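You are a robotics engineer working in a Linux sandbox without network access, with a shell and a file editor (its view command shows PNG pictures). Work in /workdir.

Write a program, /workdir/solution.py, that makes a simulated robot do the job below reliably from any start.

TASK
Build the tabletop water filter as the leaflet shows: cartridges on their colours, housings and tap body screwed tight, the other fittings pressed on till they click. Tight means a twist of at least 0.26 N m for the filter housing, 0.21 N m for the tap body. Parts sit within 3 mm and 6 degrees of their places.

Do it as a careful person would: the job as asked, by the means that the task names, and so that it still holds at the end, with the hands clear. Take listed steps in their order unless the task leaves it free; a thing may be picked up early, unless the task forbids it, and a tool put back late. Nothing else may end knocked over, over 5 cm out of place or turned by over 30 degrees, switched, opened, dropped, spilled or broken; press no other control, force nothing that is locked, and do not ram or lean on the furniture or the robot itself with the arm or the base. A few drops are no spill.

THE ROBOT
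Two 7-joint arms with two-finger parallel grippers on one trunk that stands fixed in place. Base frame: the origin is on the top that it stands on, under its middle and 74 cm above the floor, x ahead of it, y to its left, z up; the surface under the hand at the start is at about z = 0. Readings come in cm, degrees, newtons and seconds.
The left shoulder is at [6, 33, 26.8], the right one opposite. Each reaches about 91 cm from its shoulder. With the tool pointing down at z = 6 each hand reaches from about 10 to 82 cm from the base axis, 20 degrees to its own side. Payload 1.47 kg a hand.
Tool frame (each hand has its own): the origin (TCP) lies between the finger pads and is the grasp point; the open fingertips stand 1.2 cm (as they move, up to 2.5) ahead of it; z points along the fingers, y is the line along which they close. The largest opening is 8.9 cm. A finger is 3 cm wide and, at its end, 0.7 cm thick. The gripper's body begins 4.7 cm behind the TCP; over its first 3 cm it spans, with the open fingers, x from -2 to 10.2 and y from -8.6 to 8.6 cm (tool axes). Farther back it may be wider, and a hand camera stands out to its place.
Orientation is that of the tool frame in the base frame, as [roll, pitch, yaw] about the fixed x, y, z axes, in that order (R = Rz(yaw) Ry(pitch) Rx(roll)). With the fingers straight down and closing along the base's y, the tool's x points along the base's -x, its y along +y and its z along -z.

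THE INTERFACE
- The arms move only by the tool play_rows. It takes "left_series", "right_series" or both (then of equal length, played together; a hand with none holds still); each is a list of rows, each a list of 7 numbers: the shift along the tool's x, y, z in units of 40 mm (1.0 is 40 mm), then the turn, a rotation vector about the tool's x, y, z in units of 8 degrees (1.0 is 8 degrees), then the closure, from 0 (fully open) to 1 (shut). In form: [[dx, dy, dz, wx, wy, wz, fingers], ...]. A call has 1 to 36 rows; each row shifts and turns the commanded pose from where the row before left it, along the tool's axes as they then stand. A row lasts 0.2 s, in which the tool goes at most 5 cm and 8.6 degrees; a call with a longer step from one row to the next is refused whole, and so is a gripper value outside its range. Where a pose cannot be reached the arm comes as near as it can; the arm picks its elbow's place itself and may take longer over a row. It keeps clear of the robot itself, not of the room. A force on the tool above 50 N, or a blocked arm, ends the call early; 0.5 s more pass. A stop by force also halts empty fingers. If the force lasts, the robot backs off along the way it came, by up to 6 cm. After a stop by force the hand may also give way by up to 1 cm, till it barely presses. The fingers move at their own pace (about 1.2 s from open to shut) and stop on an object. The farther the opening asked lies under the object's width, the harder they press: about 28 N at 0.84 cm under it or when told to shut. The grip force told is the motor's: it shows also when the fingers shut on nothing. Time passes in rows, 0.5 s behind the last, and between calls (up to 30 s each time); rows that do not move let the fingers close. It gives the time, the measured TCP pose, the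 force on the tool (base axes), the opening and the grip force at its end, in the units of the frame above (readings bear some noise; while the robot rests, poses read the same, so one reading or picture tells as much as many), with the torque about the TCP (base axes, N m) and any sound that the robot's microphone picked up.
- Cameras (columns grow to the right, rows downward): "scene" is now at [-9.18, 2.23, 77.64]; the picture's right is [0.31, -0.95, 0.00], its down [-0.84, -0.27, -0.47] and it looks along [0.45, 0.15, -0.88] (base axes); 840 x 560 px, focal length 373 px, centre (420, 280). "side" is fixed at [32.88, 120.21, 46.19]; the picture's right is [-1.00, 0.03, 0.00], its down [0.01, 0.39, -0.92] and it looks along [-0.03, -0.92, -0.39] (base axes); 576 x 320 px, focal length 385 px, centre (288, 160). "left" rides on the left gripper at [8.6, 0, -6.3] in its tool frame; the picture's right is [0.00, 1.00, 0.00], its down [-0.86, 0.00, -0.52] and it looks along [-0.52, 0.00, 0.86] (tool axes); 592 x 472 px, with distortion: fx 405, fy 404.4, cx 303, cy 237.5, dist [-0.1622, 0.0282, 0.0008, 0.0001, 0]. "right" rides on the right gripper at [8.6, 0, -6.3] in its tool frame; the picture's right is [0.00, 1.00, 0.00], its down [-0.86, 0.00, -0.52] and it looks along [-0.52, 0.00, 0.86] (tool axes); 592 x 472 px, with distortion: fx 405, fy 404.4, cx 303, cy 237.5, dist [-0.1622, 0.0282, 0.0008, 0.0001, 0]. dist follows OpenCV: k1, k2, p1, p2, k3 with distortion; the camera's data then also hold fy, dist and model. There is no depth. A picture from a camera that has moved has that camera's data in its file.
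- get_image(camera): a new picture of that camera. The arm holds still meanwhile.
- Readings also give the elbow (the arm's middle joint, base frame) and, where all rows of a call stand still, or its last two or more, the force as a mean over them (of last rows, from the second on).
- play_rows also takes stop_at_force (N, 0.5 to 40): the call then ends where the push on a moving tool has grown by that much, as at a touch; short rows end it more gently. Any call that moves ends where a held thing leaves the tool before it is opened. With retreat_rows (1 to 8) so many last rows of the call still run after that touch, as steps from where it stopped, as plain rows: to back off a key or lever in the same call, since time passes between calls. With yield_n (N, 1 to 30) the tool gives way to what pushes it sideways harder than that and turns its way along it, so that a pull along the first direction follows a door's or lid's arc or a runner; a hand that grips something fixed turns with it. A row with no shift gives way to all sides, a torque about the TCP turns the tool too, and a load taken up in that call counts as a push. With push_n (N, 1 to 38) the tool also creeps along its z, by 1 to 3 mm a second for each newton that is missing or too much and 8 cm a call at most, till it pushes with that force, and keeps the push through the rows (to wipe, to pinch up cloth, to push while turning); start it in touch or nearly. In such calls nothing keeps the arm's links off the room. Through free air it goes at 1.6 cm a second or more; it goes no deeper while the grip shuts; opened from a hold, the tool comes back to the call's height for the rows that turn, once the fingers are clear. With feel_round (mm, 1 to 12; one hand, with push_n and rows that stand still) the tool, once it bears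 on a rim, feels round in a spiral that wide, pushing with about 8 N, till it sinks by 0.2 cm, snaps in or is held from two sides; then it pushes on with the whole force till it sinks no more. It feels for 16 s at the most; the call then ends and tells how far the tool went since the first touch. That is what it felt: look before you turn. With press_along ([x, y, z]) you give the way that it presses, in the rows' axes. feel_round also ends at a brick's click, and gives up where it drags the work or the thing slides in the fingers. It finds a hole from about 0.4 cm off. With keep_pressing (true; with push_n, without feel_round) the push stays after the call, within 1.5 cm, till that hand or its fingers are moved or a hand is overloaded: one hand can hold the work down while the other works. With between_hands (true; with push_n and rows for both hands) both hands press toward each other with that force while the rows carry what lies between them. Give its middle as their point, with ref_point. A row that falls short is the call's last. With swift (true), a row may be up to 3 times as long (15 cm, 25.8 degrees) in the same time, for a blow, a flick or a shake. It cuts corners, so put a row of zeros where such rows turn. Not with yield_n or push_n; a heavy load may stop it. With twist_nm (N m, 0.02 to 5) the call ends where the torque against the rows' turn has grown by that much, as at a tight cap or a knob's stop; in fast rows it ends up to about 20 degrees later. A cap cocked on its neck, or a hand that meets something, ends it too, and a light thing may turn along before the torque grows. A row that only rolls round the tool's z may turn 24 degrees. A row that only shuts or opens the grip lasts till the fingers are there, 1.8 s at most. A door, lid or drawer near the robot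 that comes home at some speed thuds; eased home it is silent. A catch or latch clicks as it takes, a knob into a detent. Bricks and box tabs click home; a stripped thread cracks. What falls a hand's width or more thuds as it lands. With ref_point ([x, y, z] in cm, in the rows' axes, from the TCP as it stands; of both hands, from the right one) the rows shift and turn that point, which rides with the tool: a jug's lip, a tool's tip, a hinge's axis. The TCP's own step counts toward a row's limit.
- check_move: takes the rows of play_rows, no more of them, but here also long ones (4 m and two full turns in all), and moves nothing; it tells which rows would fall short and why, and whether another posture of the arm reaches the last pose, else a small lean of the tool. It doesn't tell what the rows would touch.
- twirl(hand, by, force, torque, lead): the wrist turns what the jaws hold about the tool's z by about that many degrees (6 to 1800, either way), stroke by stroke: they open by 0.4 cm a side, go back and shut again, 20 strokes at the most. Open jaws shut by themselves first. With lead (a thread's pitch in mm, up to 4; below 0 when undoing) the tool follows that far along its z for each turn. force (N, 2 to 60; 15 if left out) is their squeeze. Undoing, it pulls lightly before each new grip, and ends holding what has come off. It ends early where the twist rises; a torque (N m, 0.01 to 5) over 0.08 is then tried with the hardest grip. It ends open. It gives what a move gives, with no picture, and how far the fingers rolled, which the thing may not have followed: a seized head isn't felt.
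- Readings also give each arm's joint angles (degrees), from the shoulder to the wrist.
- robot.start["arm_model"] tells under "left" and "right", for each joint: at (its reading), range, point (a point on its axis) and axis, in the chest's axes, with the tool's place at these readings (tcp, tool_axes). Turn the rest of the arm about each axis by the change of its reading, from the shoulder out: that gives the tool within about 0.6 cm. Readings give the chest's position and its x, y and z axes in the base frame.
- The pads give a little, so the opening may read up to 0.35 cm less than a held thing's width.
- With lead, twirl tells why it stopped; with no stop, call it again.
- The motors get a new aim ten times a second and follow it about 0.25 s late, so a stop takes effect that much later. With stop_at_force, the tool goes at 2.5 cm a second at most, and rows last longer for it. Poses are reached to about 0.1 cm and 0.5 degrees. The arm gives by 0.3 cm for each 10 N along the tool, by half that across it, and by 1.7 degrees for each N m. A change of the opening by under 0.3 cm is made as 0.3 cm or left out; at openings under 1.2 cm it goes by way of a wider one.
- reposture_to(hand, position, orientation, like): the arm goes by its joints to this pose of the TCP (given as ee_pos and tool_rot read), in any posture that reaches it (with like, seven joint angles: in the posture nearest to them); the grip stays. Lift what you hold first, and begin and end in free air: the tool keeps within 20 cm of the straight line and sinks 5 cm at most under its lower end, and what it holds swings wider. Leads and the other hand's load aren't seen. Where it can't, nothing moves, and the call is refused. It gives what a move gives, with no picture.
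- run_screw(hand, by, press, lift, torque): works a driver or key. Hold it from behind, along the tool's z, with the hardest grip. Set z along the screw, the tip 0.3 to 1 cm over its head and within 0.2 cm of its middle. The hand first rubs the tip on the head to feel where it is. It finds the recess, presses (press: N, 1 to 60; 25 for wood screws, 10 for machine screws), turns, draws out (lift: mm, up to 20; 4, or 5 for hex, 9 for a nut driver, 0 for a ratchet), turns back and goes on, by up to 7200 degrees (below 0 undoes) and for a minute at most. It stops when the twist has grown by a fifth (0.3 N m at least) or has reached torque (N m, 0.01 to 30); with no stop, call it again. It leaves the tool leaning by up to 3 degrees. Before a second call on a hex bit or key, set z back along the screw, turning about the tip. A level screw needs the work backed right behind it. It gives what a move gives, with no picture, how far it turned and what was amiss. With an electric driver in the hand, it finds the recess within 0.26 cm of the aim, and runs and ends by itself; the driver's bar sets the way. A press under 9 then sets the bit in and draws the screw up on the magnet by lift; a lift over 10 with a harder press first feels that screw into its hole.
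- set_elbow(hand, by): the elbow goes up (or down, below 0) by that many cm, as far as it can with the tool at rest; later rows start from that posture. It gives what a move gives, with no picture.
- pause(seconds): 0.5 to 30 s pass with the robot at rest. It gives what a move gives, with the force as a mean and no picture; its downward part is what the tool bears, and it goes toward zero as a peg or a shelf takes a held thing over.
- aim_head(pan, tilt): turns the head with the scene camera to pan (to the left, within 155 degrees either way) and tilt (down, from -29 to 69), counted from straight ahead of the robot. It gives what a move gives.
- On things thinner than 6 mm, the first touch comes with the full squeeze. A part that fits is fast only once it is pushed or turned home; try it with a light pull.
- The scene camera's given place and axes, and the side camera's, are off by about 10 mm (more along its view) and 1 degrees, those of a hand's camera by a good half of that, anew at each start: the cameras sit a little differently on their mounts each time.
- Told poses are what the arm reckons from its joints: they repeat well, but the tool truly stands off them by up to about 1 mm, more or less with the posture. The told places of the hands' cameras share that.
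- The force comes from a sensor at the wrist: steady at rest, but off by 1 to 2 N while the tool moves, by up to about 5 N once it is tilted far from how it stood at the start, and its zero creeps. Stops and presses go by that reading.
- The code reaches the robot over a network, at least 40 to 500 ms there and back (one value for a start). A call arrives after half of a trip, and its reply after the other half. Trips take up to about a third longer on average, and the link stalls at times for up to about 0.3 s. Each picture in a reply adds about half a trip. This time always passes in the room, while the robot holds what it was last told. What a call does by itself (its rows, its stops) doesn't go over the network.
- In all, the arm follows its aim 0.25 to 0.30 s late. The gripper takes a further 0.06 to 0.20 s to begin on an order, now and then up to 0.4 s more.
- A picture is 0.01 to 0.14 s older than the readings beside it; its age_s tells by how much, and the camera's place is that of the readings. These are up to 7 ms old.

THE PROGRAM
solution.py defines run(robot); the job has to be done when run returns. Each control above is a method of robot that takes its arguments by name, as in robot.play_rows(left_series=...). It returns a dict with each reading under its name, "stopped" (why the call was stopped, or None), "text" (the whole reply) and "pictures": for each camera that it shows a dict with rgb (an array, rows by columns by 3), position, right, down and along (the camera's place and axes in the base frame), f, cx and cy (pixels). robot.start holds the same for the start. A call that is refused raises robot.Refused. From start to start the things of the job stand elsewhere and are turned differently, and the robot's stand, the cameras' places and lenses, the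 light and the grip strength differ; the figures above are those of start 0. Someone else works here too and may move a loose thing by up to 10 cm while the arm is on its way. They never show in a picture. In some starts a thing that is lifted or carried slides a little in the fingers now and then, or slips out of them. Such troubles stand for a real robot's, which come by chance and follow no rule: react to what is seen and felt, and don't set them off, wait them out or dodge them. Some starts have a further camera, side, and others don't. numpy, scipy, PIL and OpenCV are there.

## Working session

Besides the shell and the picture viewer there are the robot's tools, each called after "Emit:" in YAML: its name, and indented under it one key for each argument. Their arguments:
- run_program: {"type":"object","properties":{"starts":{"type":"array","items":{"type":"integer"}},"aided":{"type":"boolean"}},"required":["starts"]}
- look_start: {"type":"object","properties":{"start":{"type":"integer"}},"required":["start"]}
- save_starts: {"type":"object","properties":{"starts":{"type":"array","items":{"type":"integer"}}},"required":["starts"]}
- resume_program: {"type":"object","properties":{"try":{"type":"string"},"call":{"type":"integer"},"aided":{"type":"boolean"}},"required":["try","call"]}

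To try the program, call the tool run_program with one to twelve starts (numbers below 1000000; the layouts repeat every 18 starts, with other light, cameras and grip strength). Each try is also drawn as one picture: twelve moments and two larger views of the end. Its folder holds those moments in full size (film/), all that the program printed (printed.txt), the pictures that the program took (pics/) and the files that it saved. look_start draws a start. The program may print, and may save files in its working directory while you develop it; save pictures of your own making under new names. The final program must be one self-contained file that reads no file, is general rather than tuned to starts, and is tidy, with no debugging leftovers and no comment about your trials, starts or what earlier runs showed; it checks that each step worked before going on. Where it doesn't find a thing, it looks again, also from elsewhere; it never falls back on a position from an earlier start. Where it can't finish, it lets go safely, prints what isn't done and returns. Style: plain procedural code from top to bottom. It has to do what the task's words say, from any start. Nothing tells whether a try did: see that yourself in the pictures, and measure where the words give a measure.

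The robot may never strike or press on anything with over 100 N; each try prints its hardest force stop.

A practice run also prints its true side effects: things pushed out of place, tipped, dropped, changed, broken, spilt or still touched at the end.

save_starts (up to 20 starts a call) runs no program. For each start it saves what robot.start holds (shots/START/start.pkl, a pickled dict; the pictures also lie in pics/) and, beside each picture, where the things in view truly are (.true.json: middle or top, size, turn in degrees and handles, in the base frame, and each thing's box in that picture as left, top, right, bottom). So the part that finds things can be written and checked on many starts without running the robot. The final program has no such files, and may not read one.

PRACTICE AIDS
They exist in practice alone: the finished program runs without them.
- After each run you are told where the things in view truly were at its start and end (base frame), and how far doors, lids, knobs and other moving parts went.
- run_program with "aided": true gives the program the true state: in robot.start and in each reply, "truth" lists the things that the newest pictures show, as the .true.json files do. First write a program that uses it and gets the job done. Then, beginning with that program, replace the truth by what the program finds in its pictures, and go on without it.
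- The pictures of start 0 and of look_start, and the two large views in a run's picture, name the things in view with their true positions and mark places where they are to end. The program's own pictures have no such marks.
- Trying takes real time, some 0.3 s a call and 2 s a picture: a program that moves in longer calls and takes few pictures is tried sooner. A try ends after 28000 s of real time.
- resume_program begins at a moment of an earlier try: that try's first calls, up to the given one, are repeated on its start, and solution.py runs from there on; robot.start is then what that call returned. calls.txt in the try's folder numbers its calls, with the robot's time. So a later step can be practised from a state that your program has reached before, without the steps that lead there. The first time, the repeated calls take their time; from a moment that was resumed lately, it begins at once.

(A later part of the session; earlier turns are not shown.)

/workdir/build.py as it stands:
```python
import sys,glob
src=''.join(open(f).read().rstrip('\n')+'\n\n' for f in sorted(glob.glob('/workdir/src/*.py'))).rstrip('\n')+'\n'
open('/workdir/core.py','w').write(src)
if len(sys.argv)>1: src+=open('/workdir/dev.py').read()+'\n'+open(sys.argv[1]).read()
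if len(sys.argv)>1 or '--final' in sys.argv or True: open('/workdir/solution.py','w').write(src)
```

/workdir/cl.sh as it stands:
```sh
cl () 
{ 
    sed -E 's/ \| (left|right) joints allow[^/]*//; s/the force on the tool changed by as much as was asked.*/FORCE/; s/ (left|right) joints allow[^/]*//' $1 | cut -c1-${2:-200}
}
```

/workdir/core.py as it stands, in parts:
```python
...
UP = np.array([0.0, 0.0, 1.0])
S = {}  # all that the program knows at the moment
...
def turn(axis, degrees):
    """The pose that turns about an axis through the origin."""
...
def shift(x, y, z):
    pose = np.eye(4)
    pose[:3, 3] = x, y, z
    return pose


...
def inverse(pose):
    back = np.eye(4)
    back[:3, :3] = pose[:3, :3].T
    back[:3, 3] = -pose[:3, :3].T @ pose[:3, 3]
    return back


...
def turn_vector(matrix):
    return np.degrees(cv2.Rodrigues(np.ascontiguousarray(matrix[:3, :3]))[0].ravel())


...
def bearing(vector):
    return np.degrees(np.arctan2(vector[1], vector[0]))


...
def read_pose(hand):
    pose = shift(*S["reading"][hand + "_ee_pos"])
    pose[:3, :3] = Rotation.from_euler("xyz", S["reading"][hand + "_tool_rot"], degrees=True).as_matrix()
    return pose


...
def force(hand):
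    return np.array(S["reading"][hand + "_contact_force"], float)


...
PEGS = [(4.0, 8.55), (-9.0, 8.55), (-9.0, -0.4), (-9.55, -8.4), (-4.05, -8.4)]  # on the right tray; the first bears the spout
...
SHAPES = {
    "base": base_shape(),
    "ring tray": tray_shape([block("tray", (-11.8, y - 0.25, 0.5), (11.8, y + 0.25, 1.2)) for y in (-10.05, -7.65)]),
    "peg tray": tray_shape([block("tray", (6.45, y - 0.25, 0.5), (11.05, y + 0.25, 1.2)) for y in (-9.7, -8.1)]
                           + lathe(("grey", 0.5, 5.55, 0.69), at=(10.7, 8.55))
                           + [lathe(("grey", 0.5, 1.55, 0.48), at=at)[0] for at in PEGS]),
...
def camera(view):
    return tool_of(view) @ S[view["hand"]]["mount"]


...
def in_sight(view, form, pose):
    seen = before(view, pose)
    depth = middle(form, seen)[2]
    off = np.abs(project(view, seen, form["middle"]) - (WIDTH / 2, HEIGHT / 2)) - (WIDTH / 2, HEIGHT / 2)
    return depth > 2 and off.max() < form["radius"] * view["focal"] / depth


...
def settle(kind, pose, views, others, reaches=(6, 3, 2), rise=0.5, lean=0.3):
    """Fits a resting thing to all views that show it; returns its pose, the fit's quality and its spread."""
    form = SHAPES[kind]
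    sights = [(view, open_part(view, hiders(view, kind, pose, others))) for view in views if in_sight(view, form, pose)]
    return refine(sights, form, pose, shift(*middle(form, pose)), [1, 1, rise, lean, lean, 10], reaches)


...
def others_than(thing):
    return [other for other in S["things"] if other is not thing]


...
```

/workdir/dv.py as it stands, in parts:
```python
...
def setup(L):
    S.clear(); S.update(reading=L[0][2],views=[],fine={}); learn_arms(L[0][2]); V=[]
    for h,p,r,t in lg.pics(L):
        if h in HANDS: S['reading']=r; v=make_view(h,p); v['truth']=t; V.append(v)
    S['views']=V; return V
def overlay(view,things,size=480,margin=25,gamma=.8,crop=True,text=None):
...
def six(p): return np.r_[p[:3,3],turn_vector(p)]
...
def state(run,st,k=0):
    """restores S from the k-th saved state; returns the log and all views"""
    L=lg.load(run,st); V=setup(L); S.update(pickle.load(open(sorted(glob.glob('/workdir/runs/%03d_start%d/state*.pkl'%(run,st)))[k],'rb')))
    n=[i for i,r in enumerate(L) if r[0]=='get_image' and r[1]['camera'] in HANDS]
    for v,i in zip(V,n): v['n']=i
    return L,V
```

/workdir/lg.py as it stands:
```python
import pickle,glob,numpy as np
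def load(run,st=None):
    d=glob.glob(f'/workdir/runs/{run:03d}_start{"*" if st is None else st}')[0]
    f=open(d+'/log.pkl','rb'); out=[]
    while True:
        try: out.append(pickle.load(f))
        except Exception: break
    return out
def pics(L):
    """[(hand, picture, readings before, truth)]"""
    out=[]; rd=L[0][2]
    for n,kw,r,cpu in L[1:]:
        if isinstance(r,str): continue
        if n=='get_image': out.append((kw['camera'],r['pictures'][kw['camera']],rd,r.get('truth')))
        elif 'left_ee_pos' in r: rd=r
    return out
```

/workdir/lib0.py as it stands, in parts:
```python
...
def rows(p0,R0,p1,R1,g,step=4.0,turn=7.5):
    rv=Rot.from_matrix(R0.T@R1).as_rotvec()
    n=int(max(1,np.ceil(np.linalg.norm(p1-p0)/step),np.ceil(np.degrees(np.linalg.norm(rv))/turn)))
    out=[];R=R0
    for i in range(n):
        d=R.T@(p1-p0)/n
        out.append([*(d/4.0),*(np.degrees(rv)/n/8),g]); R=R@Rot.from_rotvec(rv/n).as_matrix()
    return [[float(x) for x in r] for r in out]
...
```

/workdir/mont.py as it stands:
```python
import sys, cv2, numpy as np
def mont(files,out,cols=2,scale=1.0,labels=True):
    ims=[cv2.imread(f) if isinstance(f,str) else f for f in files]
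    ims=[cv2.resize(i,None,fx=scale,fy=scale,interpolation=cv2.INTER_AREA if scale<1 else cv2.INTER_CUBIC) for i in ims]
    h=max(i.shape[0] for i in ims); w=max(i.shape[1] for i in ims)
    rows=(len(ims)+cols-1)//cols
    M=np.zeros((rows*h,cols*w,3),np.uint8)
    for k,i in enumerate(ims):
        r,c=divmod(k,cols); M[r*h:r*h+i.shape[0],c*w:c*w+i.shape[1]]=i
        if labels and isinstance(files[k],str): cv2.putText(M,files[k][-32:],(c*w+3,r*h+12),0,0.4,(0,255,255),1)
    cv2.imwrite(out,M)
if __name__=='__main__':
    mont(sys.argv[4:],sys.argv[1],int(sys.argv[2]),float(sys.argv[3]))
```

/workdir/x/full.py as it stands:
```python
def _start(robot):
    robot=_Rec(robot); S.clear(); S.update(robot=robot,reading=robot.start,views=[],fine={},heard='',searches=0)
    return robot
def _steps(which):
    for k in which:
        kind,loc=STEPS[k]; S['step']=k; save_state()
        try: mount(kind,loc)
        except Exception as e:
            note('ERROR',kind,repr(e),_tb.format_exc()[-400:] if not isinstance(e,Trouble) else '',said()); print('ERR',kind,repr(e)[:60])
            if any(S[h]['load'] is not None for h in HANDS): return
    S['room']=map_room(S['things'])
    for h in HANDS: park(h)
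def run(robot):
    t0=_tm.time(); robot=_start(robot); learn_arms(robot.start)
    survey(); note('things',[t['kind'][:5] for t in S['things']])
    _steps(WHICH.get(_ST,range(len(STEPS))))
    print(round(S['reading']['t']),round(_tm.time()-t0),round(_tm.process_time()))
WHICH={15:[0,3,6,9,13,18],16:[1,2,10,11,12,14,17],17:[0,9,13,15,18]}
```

View /workdir/v/a.png

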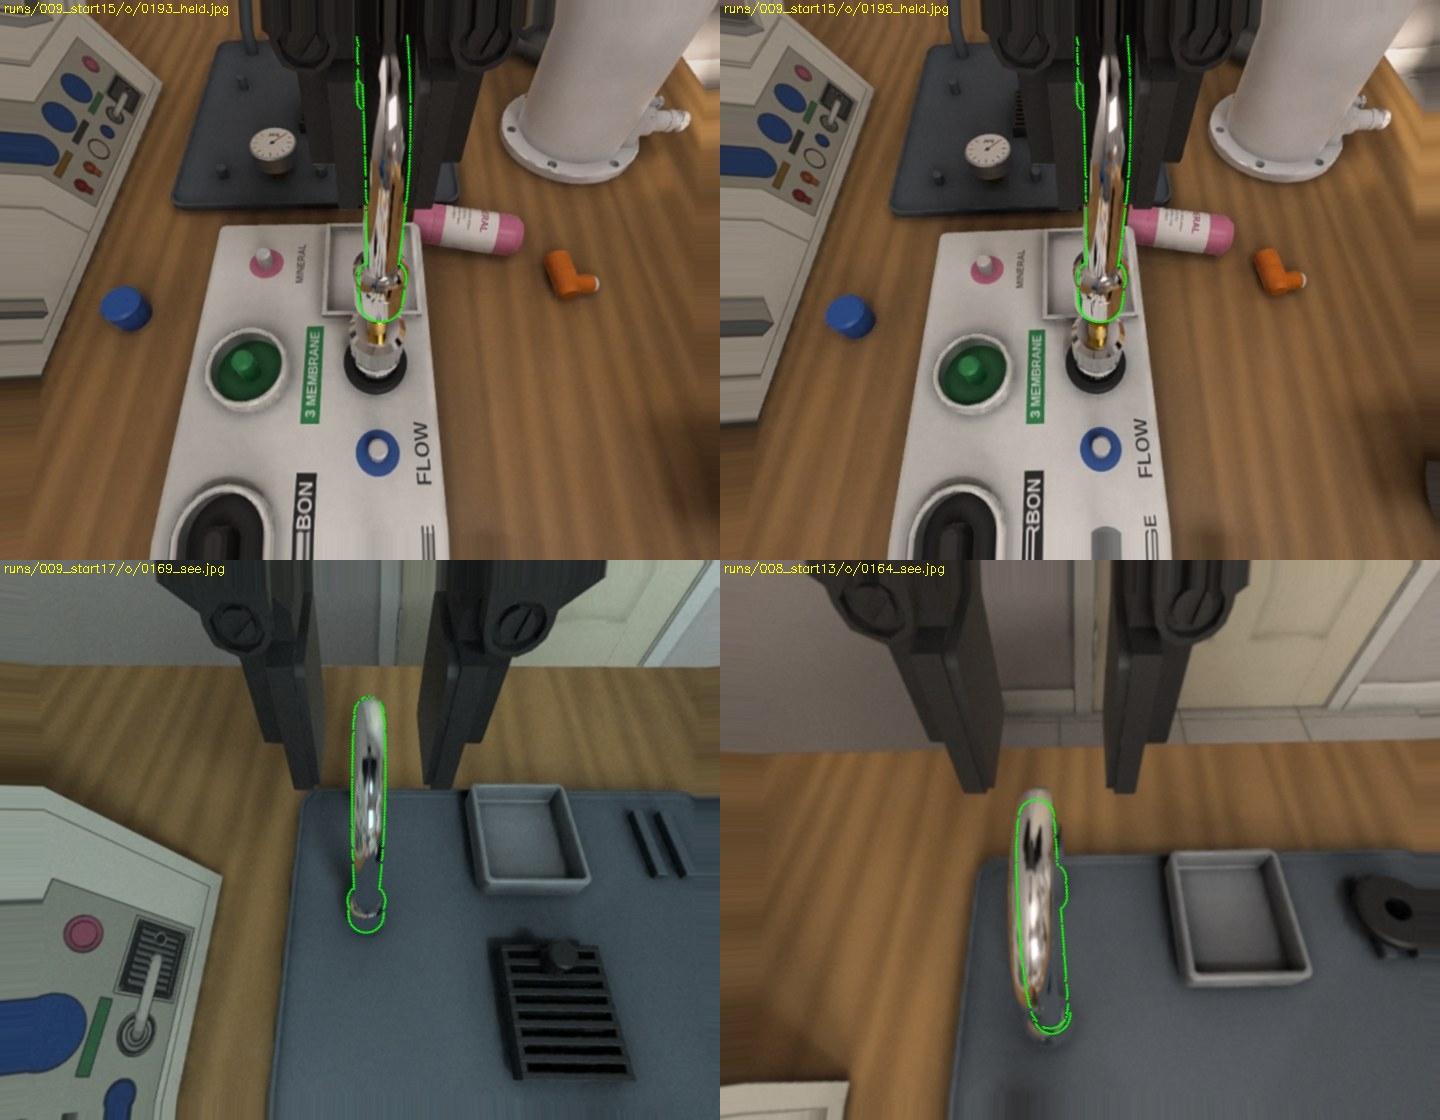

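```bash
cd /workdir; cat > t25.py <<'E'
from dv import *
A=[];B=[];R=[]
for st in (15,16,17):
    L=lg.load(9,st); setup(L); prev=None
    for i,(n,kw,r,cpu) in enumerate(L):
        if n=='get_image' or isinstance(r,str): continue
        if n=='play_rows' and len(kw)==1 and prev is not None:
            h=list(kw)[0].split('_')[0]; rows=np.array(kw[h+'_series'])
            if len(rows)<=2 and np.abs(rows[:,:3]).sum()*4<1.2 and np.abs(rows[:,:3]).sum()>0 and not r['stopped']:
                S['reading']=prev; T0=read_pose(h); F0=force(h); S['reading']=r; T1=read_pose(h); F1=force(h)
                if max(F0[2],F1[2])>3:
                    cmd=T0[:3,:3]@rows[:,:3].sum(0)*4; d=T1[:3,3]-T0[:3,3]-cmd; off=T0[:3,3]-S[h]['points'][1]; Q=turn(UP,-bearing(off))[:3,:3]
                    A.append(Q@(F1-F0)); B.append(np.r_[Q@d,Q@turn_vector(T1@inverse(T0))]); R.append((st,i,np.hypot(*off[:2]),T0[2,3]))
        prev=r
A,B,R=map(np.array,(A,B,R)); print(len(A))
np.set_printoptions(precision=4)
for name,m in (('all',R[:,0]>0),('mineral',(R[:,0]==16)&(R[:,1]>120)&(R[:,1]<560)),('other',~((R[:,0]==16)&(R[:,1]>120)&(R[:,1]<560)))):
    C=np.linalg.lstsq(A[m],B[m],rcond=None)[0].T; print(name,m.sum(),'\n',C,'res',np.std(B[m]-A[m]@C.T,0))
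np.set_printoptions(precision=2)
for a,b,r in zip(A,B,R):
    if not(r[0]==16 and 120<r[1]<560) and abs(a[2])>3: print(r,a,b[:3])
E
python3 t25.py; nproc
```

```text
140
all 140 
 [[ 0.024  -0.0013  0.0158]
 [ 0.0012  0.008   0.0006]
 [ 0.0272 -0.0066  0.0597]
 [-0.0064  0.0839 -0.0064]
 [-0.1399 -0.0257 -0.0394]
 [-0.0216  0.0384 -0.0075]] res [0.0317 0.0271 0.0582 0.1054 0.1074 0.0624]
mineral 105 
 [[ 0.021  -0.0025  0.0162]
 [-0.0017  0.0128  0.    ]
 [ 0.0322  0.0042  0.0679]
 [ 0.0193  0.133   0.0094]
 [-0.1834 -0.014  -0.0435]
 [-0.0253  0.0486 -0.0064]] res [0.0309 0.0293 0.0529 0.0704 0.0789 0.0636]
other 35 
 [[ 0.0273  0.001   0.0155]
 [ 0.0064  0.0004  0.0022]
 [ 0.0157 -0.0156  0.0493]
 [-0.0444  0.0223 -0.0256]
 [-0.0774 -0.0433 -0.0277]
 [-0.0159  0.0245 -0.0075]] res [0.0309 0.015  0.0433 0.1276 0.1231 0.0526]
[ 15.   116.    30.54   8.16] [-3.08  1.64  5.6 ] [ 0.   -0.02  0.19]
[ 15.   118.    30.54   8.12] [ 2.21  1.88 -7.1 ] [-0.03  0.01 -0.31]
[ 15.  122.   30.7   8.3] [-1.36 -0.06  4.8 ] [0.04 0.01 0.2 ]
[ 15.   123.    30.75   8.29] [-1.11  0.91  5.  ] [0.03 0.01 0.16]
[ 15.   124.    30.76   8.26] [ 2.47 -0.85 -9.6 ] [-0.06 -0.01 -0.35]
[ 15.   128.    30.45   8.16] [-1.08 -1.87  5.  ] [0.01 0.02 0.21]
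[ 15.   129.    30.46   8.16] [ 2.07  1.25 -5.3 ] [-0.07 -0.03 -0.24]
[ 15.   197.    30.11  19.1 ] [-2.29 -0.2   6.  ] [ 0.03 -0.01  0.33]
[ 15.   198.    30.14  19.1 ] [-1.01  0.59  5.5 ] [ 0.02 -0.    0.31]
[ 15.   199.    30.13  19.11] [-0.16 -0.91  3.1 ] [ 0.12 -0.01  0.22]
[ 15.   200.    30.21  19.07] [-0.14  0.79  4.6 ] [0.1  0.05 0.27]
[16.   83.   32.84  7.12] [-0.25 -0.86  3.4 ] [0.01 0.01 0.18]
[16.   84.   32.85  7.09] [-1.26  1.72  5.1 ] [0.01 0.02 0.21]
[16.   85.   32.86  7.07] [ 1.66 -1.   -7.6 ] [-0.06 -0.01 -0.35]
[16.   89.   32.89  7.15] [-0.79  0.18  4.  ] [ 0.04 -0.01  0.17]
[16.   90.   32.93  7.11] [-0.48  1.25  4.6 ] [ 0.06 -0.01  0.18]
[16.   91.   32.98  7.08] [ 1.11 -1.16 -7.  ] [-0.1  -0.01 -0.3 ]
[16.   96.   32.52  6.82] [-1.57  0.52  5.7 ] [ 0.05 -0.01  0.18]
[16.   97.   32.58  6.67] [-0.04  1.13 -3.5 ] [-0.06 -0.01 -0.22]
[ 16.   625.    41.64   6.97] [-2.66 -0.04  5.8 ] [ 0.02 -0.01  0.31]
[ 16.   626.    41.66   6.95] [-3.95  0.39  5.9 ] [-0.03 -0.    0.19]
[ 16.   627.    41.6    6.83] [  7.02  -0.06 -11.9 ] [ 0.    0.02 -0.5 ]
[ 16.   651.    36.22   7.96] [-3.12  0.1   7.1 ] [0.01 0.01 0.31]
[ 16.   652.    36.23   7.94] [-1.08  0.29  6.1 ] [ 0.04 -0.    0.26]
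[ 16.   653.    36.23   7.93] [-2.12 -0.13  5.  ] [ 0.05 -0.    0.19]
[17.   72.   29.9   8.18] [-1.68  0.26  4.  ] [0.   0.01 0.16]
[17.   73.   29.9   8.13] [-0.06  0.08 -3.8 ] [-0.02  0.02 -0.13]
[ 17.   158.    42.66   8.09] [-2.78 -0.14  5.9 ] [ 0.03 -0.02  0.32]
[ 17.   159.    42.7    8.08] [-1.24 -0.66  5.7 ] [0.03 0.01 0.29]
[ 17.   160.    42.69   8.07] [-2.06 -0.04  4.4 ] [0.05 0.01 0.23]
[ 17.   161.    42.69   8.05] [-1.95  0.45  5.4 ] [ 0.05 -0.02  0.17]
2
```

```bash
cd /workdir; python3 build.py x/full.py; cat > t26.py <<'E'
from dv import *
ims=[]
for run,st,ns in ((8,13,(164,176)),(9,15,(187,)),(9,17,(169,))):
    L,V=state(run,st,-1); sp=[t for t in S['things'] if t['kind']=='spout'][0]; tr=[t for t in S['things'] if t['kind']=='peg tray'][0]
    oth=others_than(sp)
    for n in ns:
        v=min(V,key=lambda v:abs(v['n']-n+1)); 
        tp,q,sd=settle('peg tray',tr['pose'],[v],S['things'],(20,10,5,3,2),0.01,0.01)
        print(st,n,v['n'],'tray',round(q,2),six(inverse(tr['pose'])@tp),sd)
        p0=tp@shift(*PEGS[0],.5)
        print('  known rel',six(inverse(p0)@sp['pose']))
        for name,p in (('known',sp['pose']),('tray',p0)):
            p1,q,sd=settle('spout',p,[v],oth,(20,10,5,3) if name=='known' else (5,3,2),.03,.3); print('  ',name,round(q,2),six(inverse(p0)@p1),sd)
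        ims.append(overlay(v,[(SHAPES['spout'],p0),(SHAPES['peg tray'],tp)],600,crop=False))
    p0=tr['pose']@shift(*PEGS[0],.5)
    c=[v for v in V[:16] if in_sight(v,SHAPES['spout'],p0)]
    c=sorted(c,key=lambda v:np.linalg.norm(camera(v)[:3,3]-p0[:3,3]))[:1]
    if st!=13: ims+=[cv2.resize(overlay(v,[(SHAPES['spout'],p0)],466),(466,466)) for v in c]
for k,im in enumerate(ims): cv2.imwrite('v/s%d.png'%k,im)
mont(['v/s%d.png'%k for k in range(len(ims))],'v/a.png',3,.85)
E
python3 t26.py
```

```text
13 164 162 tray 0.63 [ 0.1   1.87  0.   -0.   -0.   -0.85] [0.12 0.1  0.01 0.01 0.01 0.8 ]
  known rel [   5.43   -2.1    -0.01    0.     -0.   -179.65]
   known 0.09 [   6.25   -1.21   -0.01    0.01    0.01 -175.86] [0.85 0.71 0.03 0.3  0.3  9.51]
   tray 0.0 [0. 0. 0. 0. 0. 0.] [ 1.    1.    0.03  0.3   0.3  10.  ]
13 176 174 tray 0.53 [-0.49  0.11 -0.    0.    0.   -0.72] [0.01 0.02 0.01 0.01 0.01 0.08]
  known rel [   6.01   -0.35   -0.      0.     -0.   -179.77]
   known 0.39 [   6.73   -0.04    0.      0.02   -0.1  -178.5 ] [0.03 0.02 0.03 0.27 0.26 0.56]
   tray 0.45 [ 0.05 -0.16  0.   -0.    0.08  0.95] [0.03 0.02 0.03 0.26 0.25 0.5 ]
15 187 187 tray 0.59 [ 0.19  0.22  0.    0.   -0.    0.04] [0.01 0.02 0.01 0.01 0.01 0.1 ]
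  known rel [-0.24 -0.21 -0.    0.01 -0.09  0.38]
   known 0.39 [ 0.04 -0.18 -0.01  0.03 -0.07 -0.77] [0.02 0.04 0.03 0.26 0.18 0.38]
   tray 0.35 [ 0.01 -0.17 -0.01 -0.27  0.   -1.22] [0.02 0.04 0.03 0.26 0.18 0.4 ]
17 169 169 tray 0.67 [ 0.14  0.14  0.    0.   -0.   -0.01] [0.01 0.02 0.01 0.01 0.01 0.11]
  known rel [-0.17 -0.21  0.    0.14  0.01  0.61]
   known 0.47 [ 0.02 -0.16 -0.01  0.34 -0.03  0.14] [0.02 0.04 0.03 0.26 0.17 0.31]
   tray 0.45 [ 0.03 -0.16 -0.02  0.16 -0.03 -0.28] [0.02 0.03 0.03 0.26 0.18 0.32]
```

View /workdir/v/a.png

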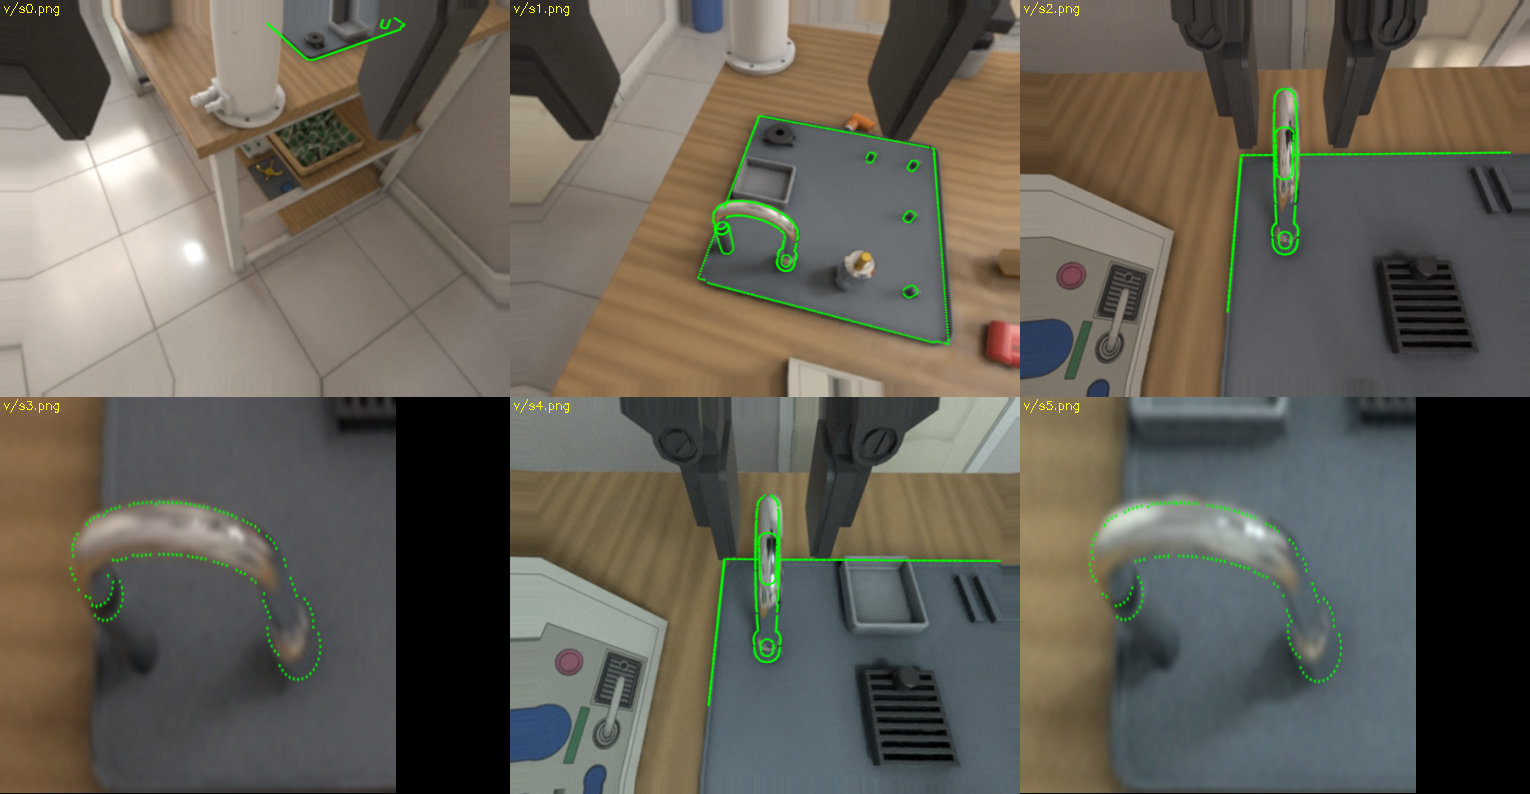

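```bash
cd /workdir; python3 -c "
import cv2,numpy as np
fs=['runs/009_start16/o/0077_see.jpg','runs/009_start16/o/0081_held.jpg','runs/009_start17/o/0070_held.jpg','runs/009_start15/o/0114_held.jpg']
ims=[cv2.resize(cv2.imread(f)[60:420,160:560],None,fx=1.8,fy=1.8,interpolation=cv2.INTER_CUBIC) for f in fs]
cv2.imwrite('v/a.png',np.vstack([np.hstack(ims[:2]),np.hstack(ims[2:])]))"; . ./cl.sh; cl runs/009_start15/notes.txt 150 | grep -E '^[0-9]' | grep -A7 'PLAN tap washer' | cut -c1-150; for s in 12 13 14; do cl runs/008_start$s/notes.txt 150 | grep -E '(held|touch|see|after) (drip|tap washer)'; done
```

```text
102 224 PLAN tap washer right True 15.0 15.0 3.80 0.80 [21.2 -45.8 1.20]
107 235 see tap washer 0.57 [-0.07 0.11 -0.04 -0.27 -0.33 -2.09]
108 238 down tap washer 0.01 [-0.05 -0.01 0 -0.24 0.17 -0.09] None
109 240 grip tap washer 3.71 28.1
114 246 held tap washer 0.66 [-0.01 -0.01 0.02 0.01 0.79 -0.30] | 0.68 [0.02 -0.01 -0.01 0.05 1.29 -0.65]
114 246 base base 0.63 [0 0.01 0.03 0 0 0.07]
115 249 touch tap washer 1.02 [0.01 0] [-0.50 -0.30 0.50] 
116 250 push 7 [-3.20 -1.40 5.60] [0.02 -0.01 -0.02] 
108 281 see drip grid 0.58 [0.11 0.34 0.32 4.43 -2.22 0.90]
112 288 held drip grid 0.29 [-0.11 0.03 -0.06 0.71 1.54 -1.14] | 0.33 [-0.28 0.02 0.35 0 0.78 -1.20]
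113 293 touch drip grid -0.01 [0.10 -0.04]/ stopped in row 16 (right hand): FORCE
121 306 after drip grid 0.46 [-0.02 0.20 0.20 -1.40 0.33 0.23] true [0.33 0.19 -0.10 0 -31.0]
```

View /workdir/v/a.png

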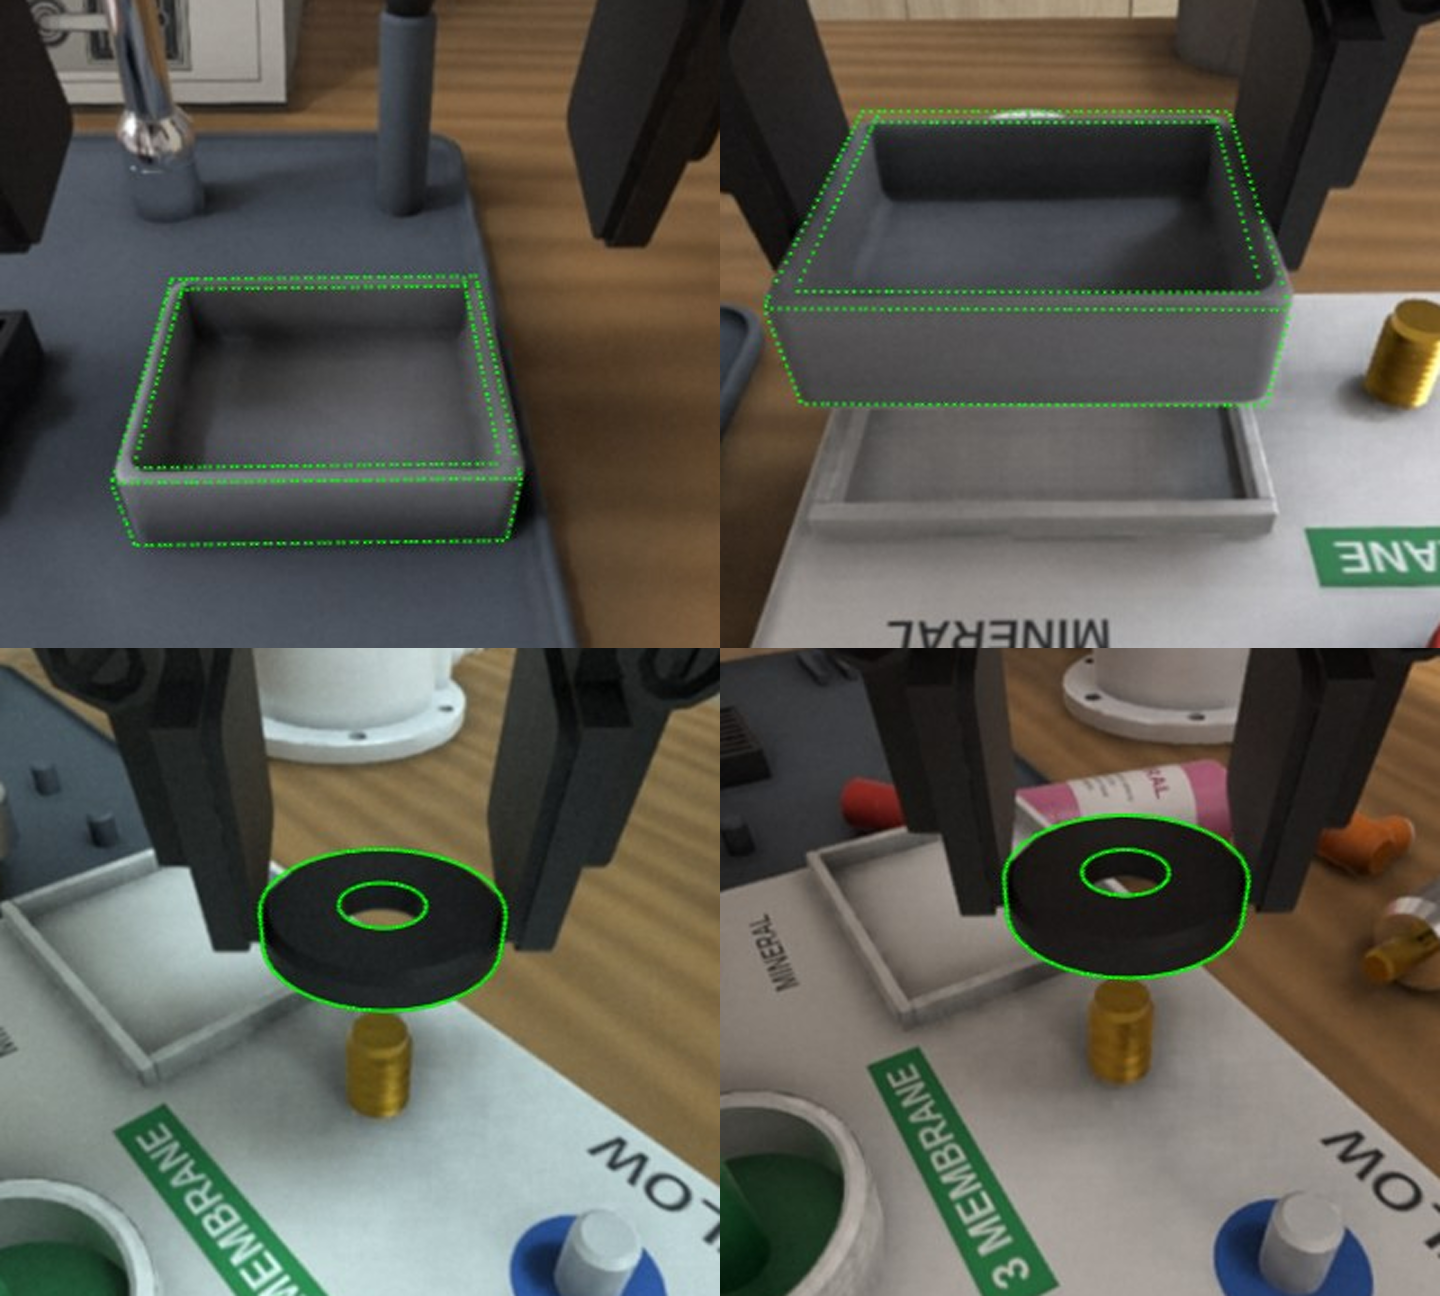

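```bash
cd /workdir; . ./cl.sh; cl runs/009_start15/notes.txt 150 | grep -E 'stroke|touch (hou|tap b)' | cut -c1-150; python3 - <<'E'
import lg
L=lg.load(9,15)
for i in list(range(96,101))+list(range(178,184)):
    n,kw,r,c=L[i]
    if n=='play_rows':
        h='left' if 'left_series' in kw else 'right'; print(i,r['t'],len(kw[h+'_series']),r[h+'_torque'],r[h+'_contact_force'],r[h+'_tool_rot'][2],r[h+'_ee_pos'][2],r[h+'_opening'],r.get('heard'),(r['stopped'] or '')[:150])
E
ls runs/009_start15; head -c 1500 runs/009_start15/calls.txt | tail -c 400
```

```text
86 172 touch housing 0.85 [-0.04 0.02] [-0.70 0.20 0.20] 
87 177 stroke housing 150 149.9 [0.03 0 -0.10] [-2.20 2.00 4.90] [0.05 0.02 0.06]
90 187 stroke housing 280 430.0 [0.05 0.03 -0.20] [-2.10 1.60 4.80] [0.05 0.07 0.03]
93 198 stroke housing 280 710.0 [0.02 0.03 -0.17] [1.90 3.00 4.70] [0.11 0.04 0.05]
96 212 stroke housing 280 990.2 [0.08 0.03 -0.22] [1.10 1.40 4.40] [0.13 -0.02 0.05]
99 222 stroke housing 280 1086.4 [-0.16 -0.03 -0.08] [-2.80 1.30 1.60] [0.05 -0.06 -0.13]/ stopped in row 14 (left hand): the torque grew by the amoun
165 335 touch tap body 0.69 [-0.05 -0.04] [-0.50 -0.50 0.50] 
166 339 stroke tap body 150 149.5 [-0.02 0.02 -0.08] [-3.00 -2.70 2.10] [0.09 -0.03 0.01]
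169 349 stroke tap body 270 419.3 [-0.05 0.12 -0.13] [-4.00 -1.50 4.70] [0.03 -0.11 0.02]
172 359 stroke tap body 280 699.1 [-0.05 0.05 -0.17] [-4.00 2.00 5.30] [-0.01 0.04 0.03]
175 373 stroke tap body 280 979.1 [-0.03 0.02 -0.10] [-2.60 1.60 4.90] [0.20 0.01 0.03]
178 386 stroke tap body 280 1259.7 [0.06 -0.02 -0.11] [-4.50 2.60 3.20] [0.19 -0.04 0.03]
181 398 stroke tap body 280 1450.1 [0.06 0 -0.10] [-0.20 0.10 0.70] [0.10 0.01 -0.14]/ stopped in row 25 (right hand): the torque grew by the amount a
96 211.7 34 [0.13, -0.02, 0.05] [1.1, 1.4, 4.4] 170.0 13.08 5.48 None 
97 213.2 1 [0.0, -0.02, 0.01] [-0.1, 0.1, 0.1] 169.9 13.07 6.32 None 
98 218.4 15 [-0.03, 0.07, -0.04] [3.0, -0.8, -0.1] 90.1 13.28 5.6 None 
99 221.7 34 [0.05, -0.06, -0.13] [-2.8, 1.3, 1.6] -6.1 13.2 5.57 None stopped in row 14 (left hand): the torque grew by the amount asked; the commanded pose is now the measured one
100 223.0 1 [0.02, -0.01, 0.01] [0.0, 0.0, 0.3] -6.0 13.18 6.21 None 
178 386.3 34 [0.19, -0.04, 0.03] [-4.5, 2.6, 3.2] -90.1 9.5 2.75 None 
179 388.2 1 [0.01, 0.02, 0.0] [0.1, 0.0, 0.4] -90.2 9.48 3.48 None 
180 392.6 15 [0.08, 0.01, 0.0] [-2.3, 3.6, 0.2] -170.1 9.63 2.75 None 
181 398.2 34 [0.1, 0.01, -0.14] [-0.2, 0.1, 0.7] -0.5 9.53 2.75 None stopped in row 25 (right hand): the torque grew by the amount asked; the commanded pose is now the measured one
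182 399.3 1 [0.01, 0.02, 0.0] [0.1, 0.0, 0.2] -0.4 9.53 3.36 None 
183 400.6 3 [0.01, -0.01, -0.01] [-0.1, 0.0, 0.2] -0.4 16.57 3.36 None 
calls.txt
film
film.png
log.pkl
notes.txt
o
pics
printed.txt
solution.py
state0044.pkl
state0058.pkl
state0077.pkl
state0102.pkl
state0134.pkl
state0184.pkl
 106.8 s play_rows
53 109.6 s play_rows
54 109.7 s get_image
55 112.0 s play_rows
56 113.1 s play_rows
57 114.5 s play_rows
58 114.7 s get_image
59 117.0 s play_rows
60 119.1 s reposture_to
61 122.0 s reposture_to
62 124.8 s reposture_to
63 127.9 s reposture_to
64 130.9 s reposture_to
65 133.1 s reposture_to
66 135.0 s play_rows
67 135.2 s get_image
68 138.4 s play_rows
69 139.9 s play_rows
70 141
```

```bash
cd /workdir; ls runs/007_start*/o runs/008_start12/o 2>/dev/null | tr '\n' ' ' | cut -c1-900; python3 -c "
import cv2,numpy as np
fs=['runs/009_start15/o/0067_see.jpg','runs/009_start15/o/0073_held.jpg','runs/008_start14/o/0056_see.jpg']
ims=[cv2.resize(cv2.imread(f)[0:420,190:530],None,fx=1.5,fy=1.5,interpolation=cv2.INTER_CUBIC) for f in fs]
cv2.imwrite('v/a.png',np.hstack(ims))"
```

```text
runs/007_start1/o: 0037_see.jpg 0039_see.jpg 0043_base.jpg 0043_held.jpg 0048_after.jpg 0051_see.jpg 0053_see.jpg 0057_held.jpg 0062_after.jpg 0065_see.jpg 0067_see.jpg 0071_base.jpg 0071_held.jpg 0079_after.jpg 0081_see.jpg 0083_see.jpg 0087_base.jpg 0087_held.jpg 0095_after.jpg 0097_see.jpg 0099_see.jpg 0103_base.jpg 0103_held.jpg 0105_base.jpg 0105_held.jpg 0112_after.jpg 0115_see.jpg 0117_see.jpg 0121_base.jpg 0121_held.jpg 0123_base.jpg 0123_held.jpg 0132_after.jpg  runs/007_start4/o: 0037_see.jpg 0039_see.jpg 0043_base.jpg 0043_held.jpg 0048_after.jpg 0051_see.jpg 0053_see.jpg 0057_base.jpg 0057_held.jpg 0062_after.jpg 0065_see.jpg 0067_see.jpg 0071_base.jpg 0071_held.jpg 0076_after.jpg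 0079_see.jpg 0081_see.jpg 0085_base.jpg 0085_held.jpg 0093_after.jpg 0095_see.jpg 0097_see.jpg 0101_base.jpg 0101_held.jpg 0109_after.jpg 0111_see.jpg 0113_see.jpg 0117_base.jpg 0117_held.jpg 0119_b
```

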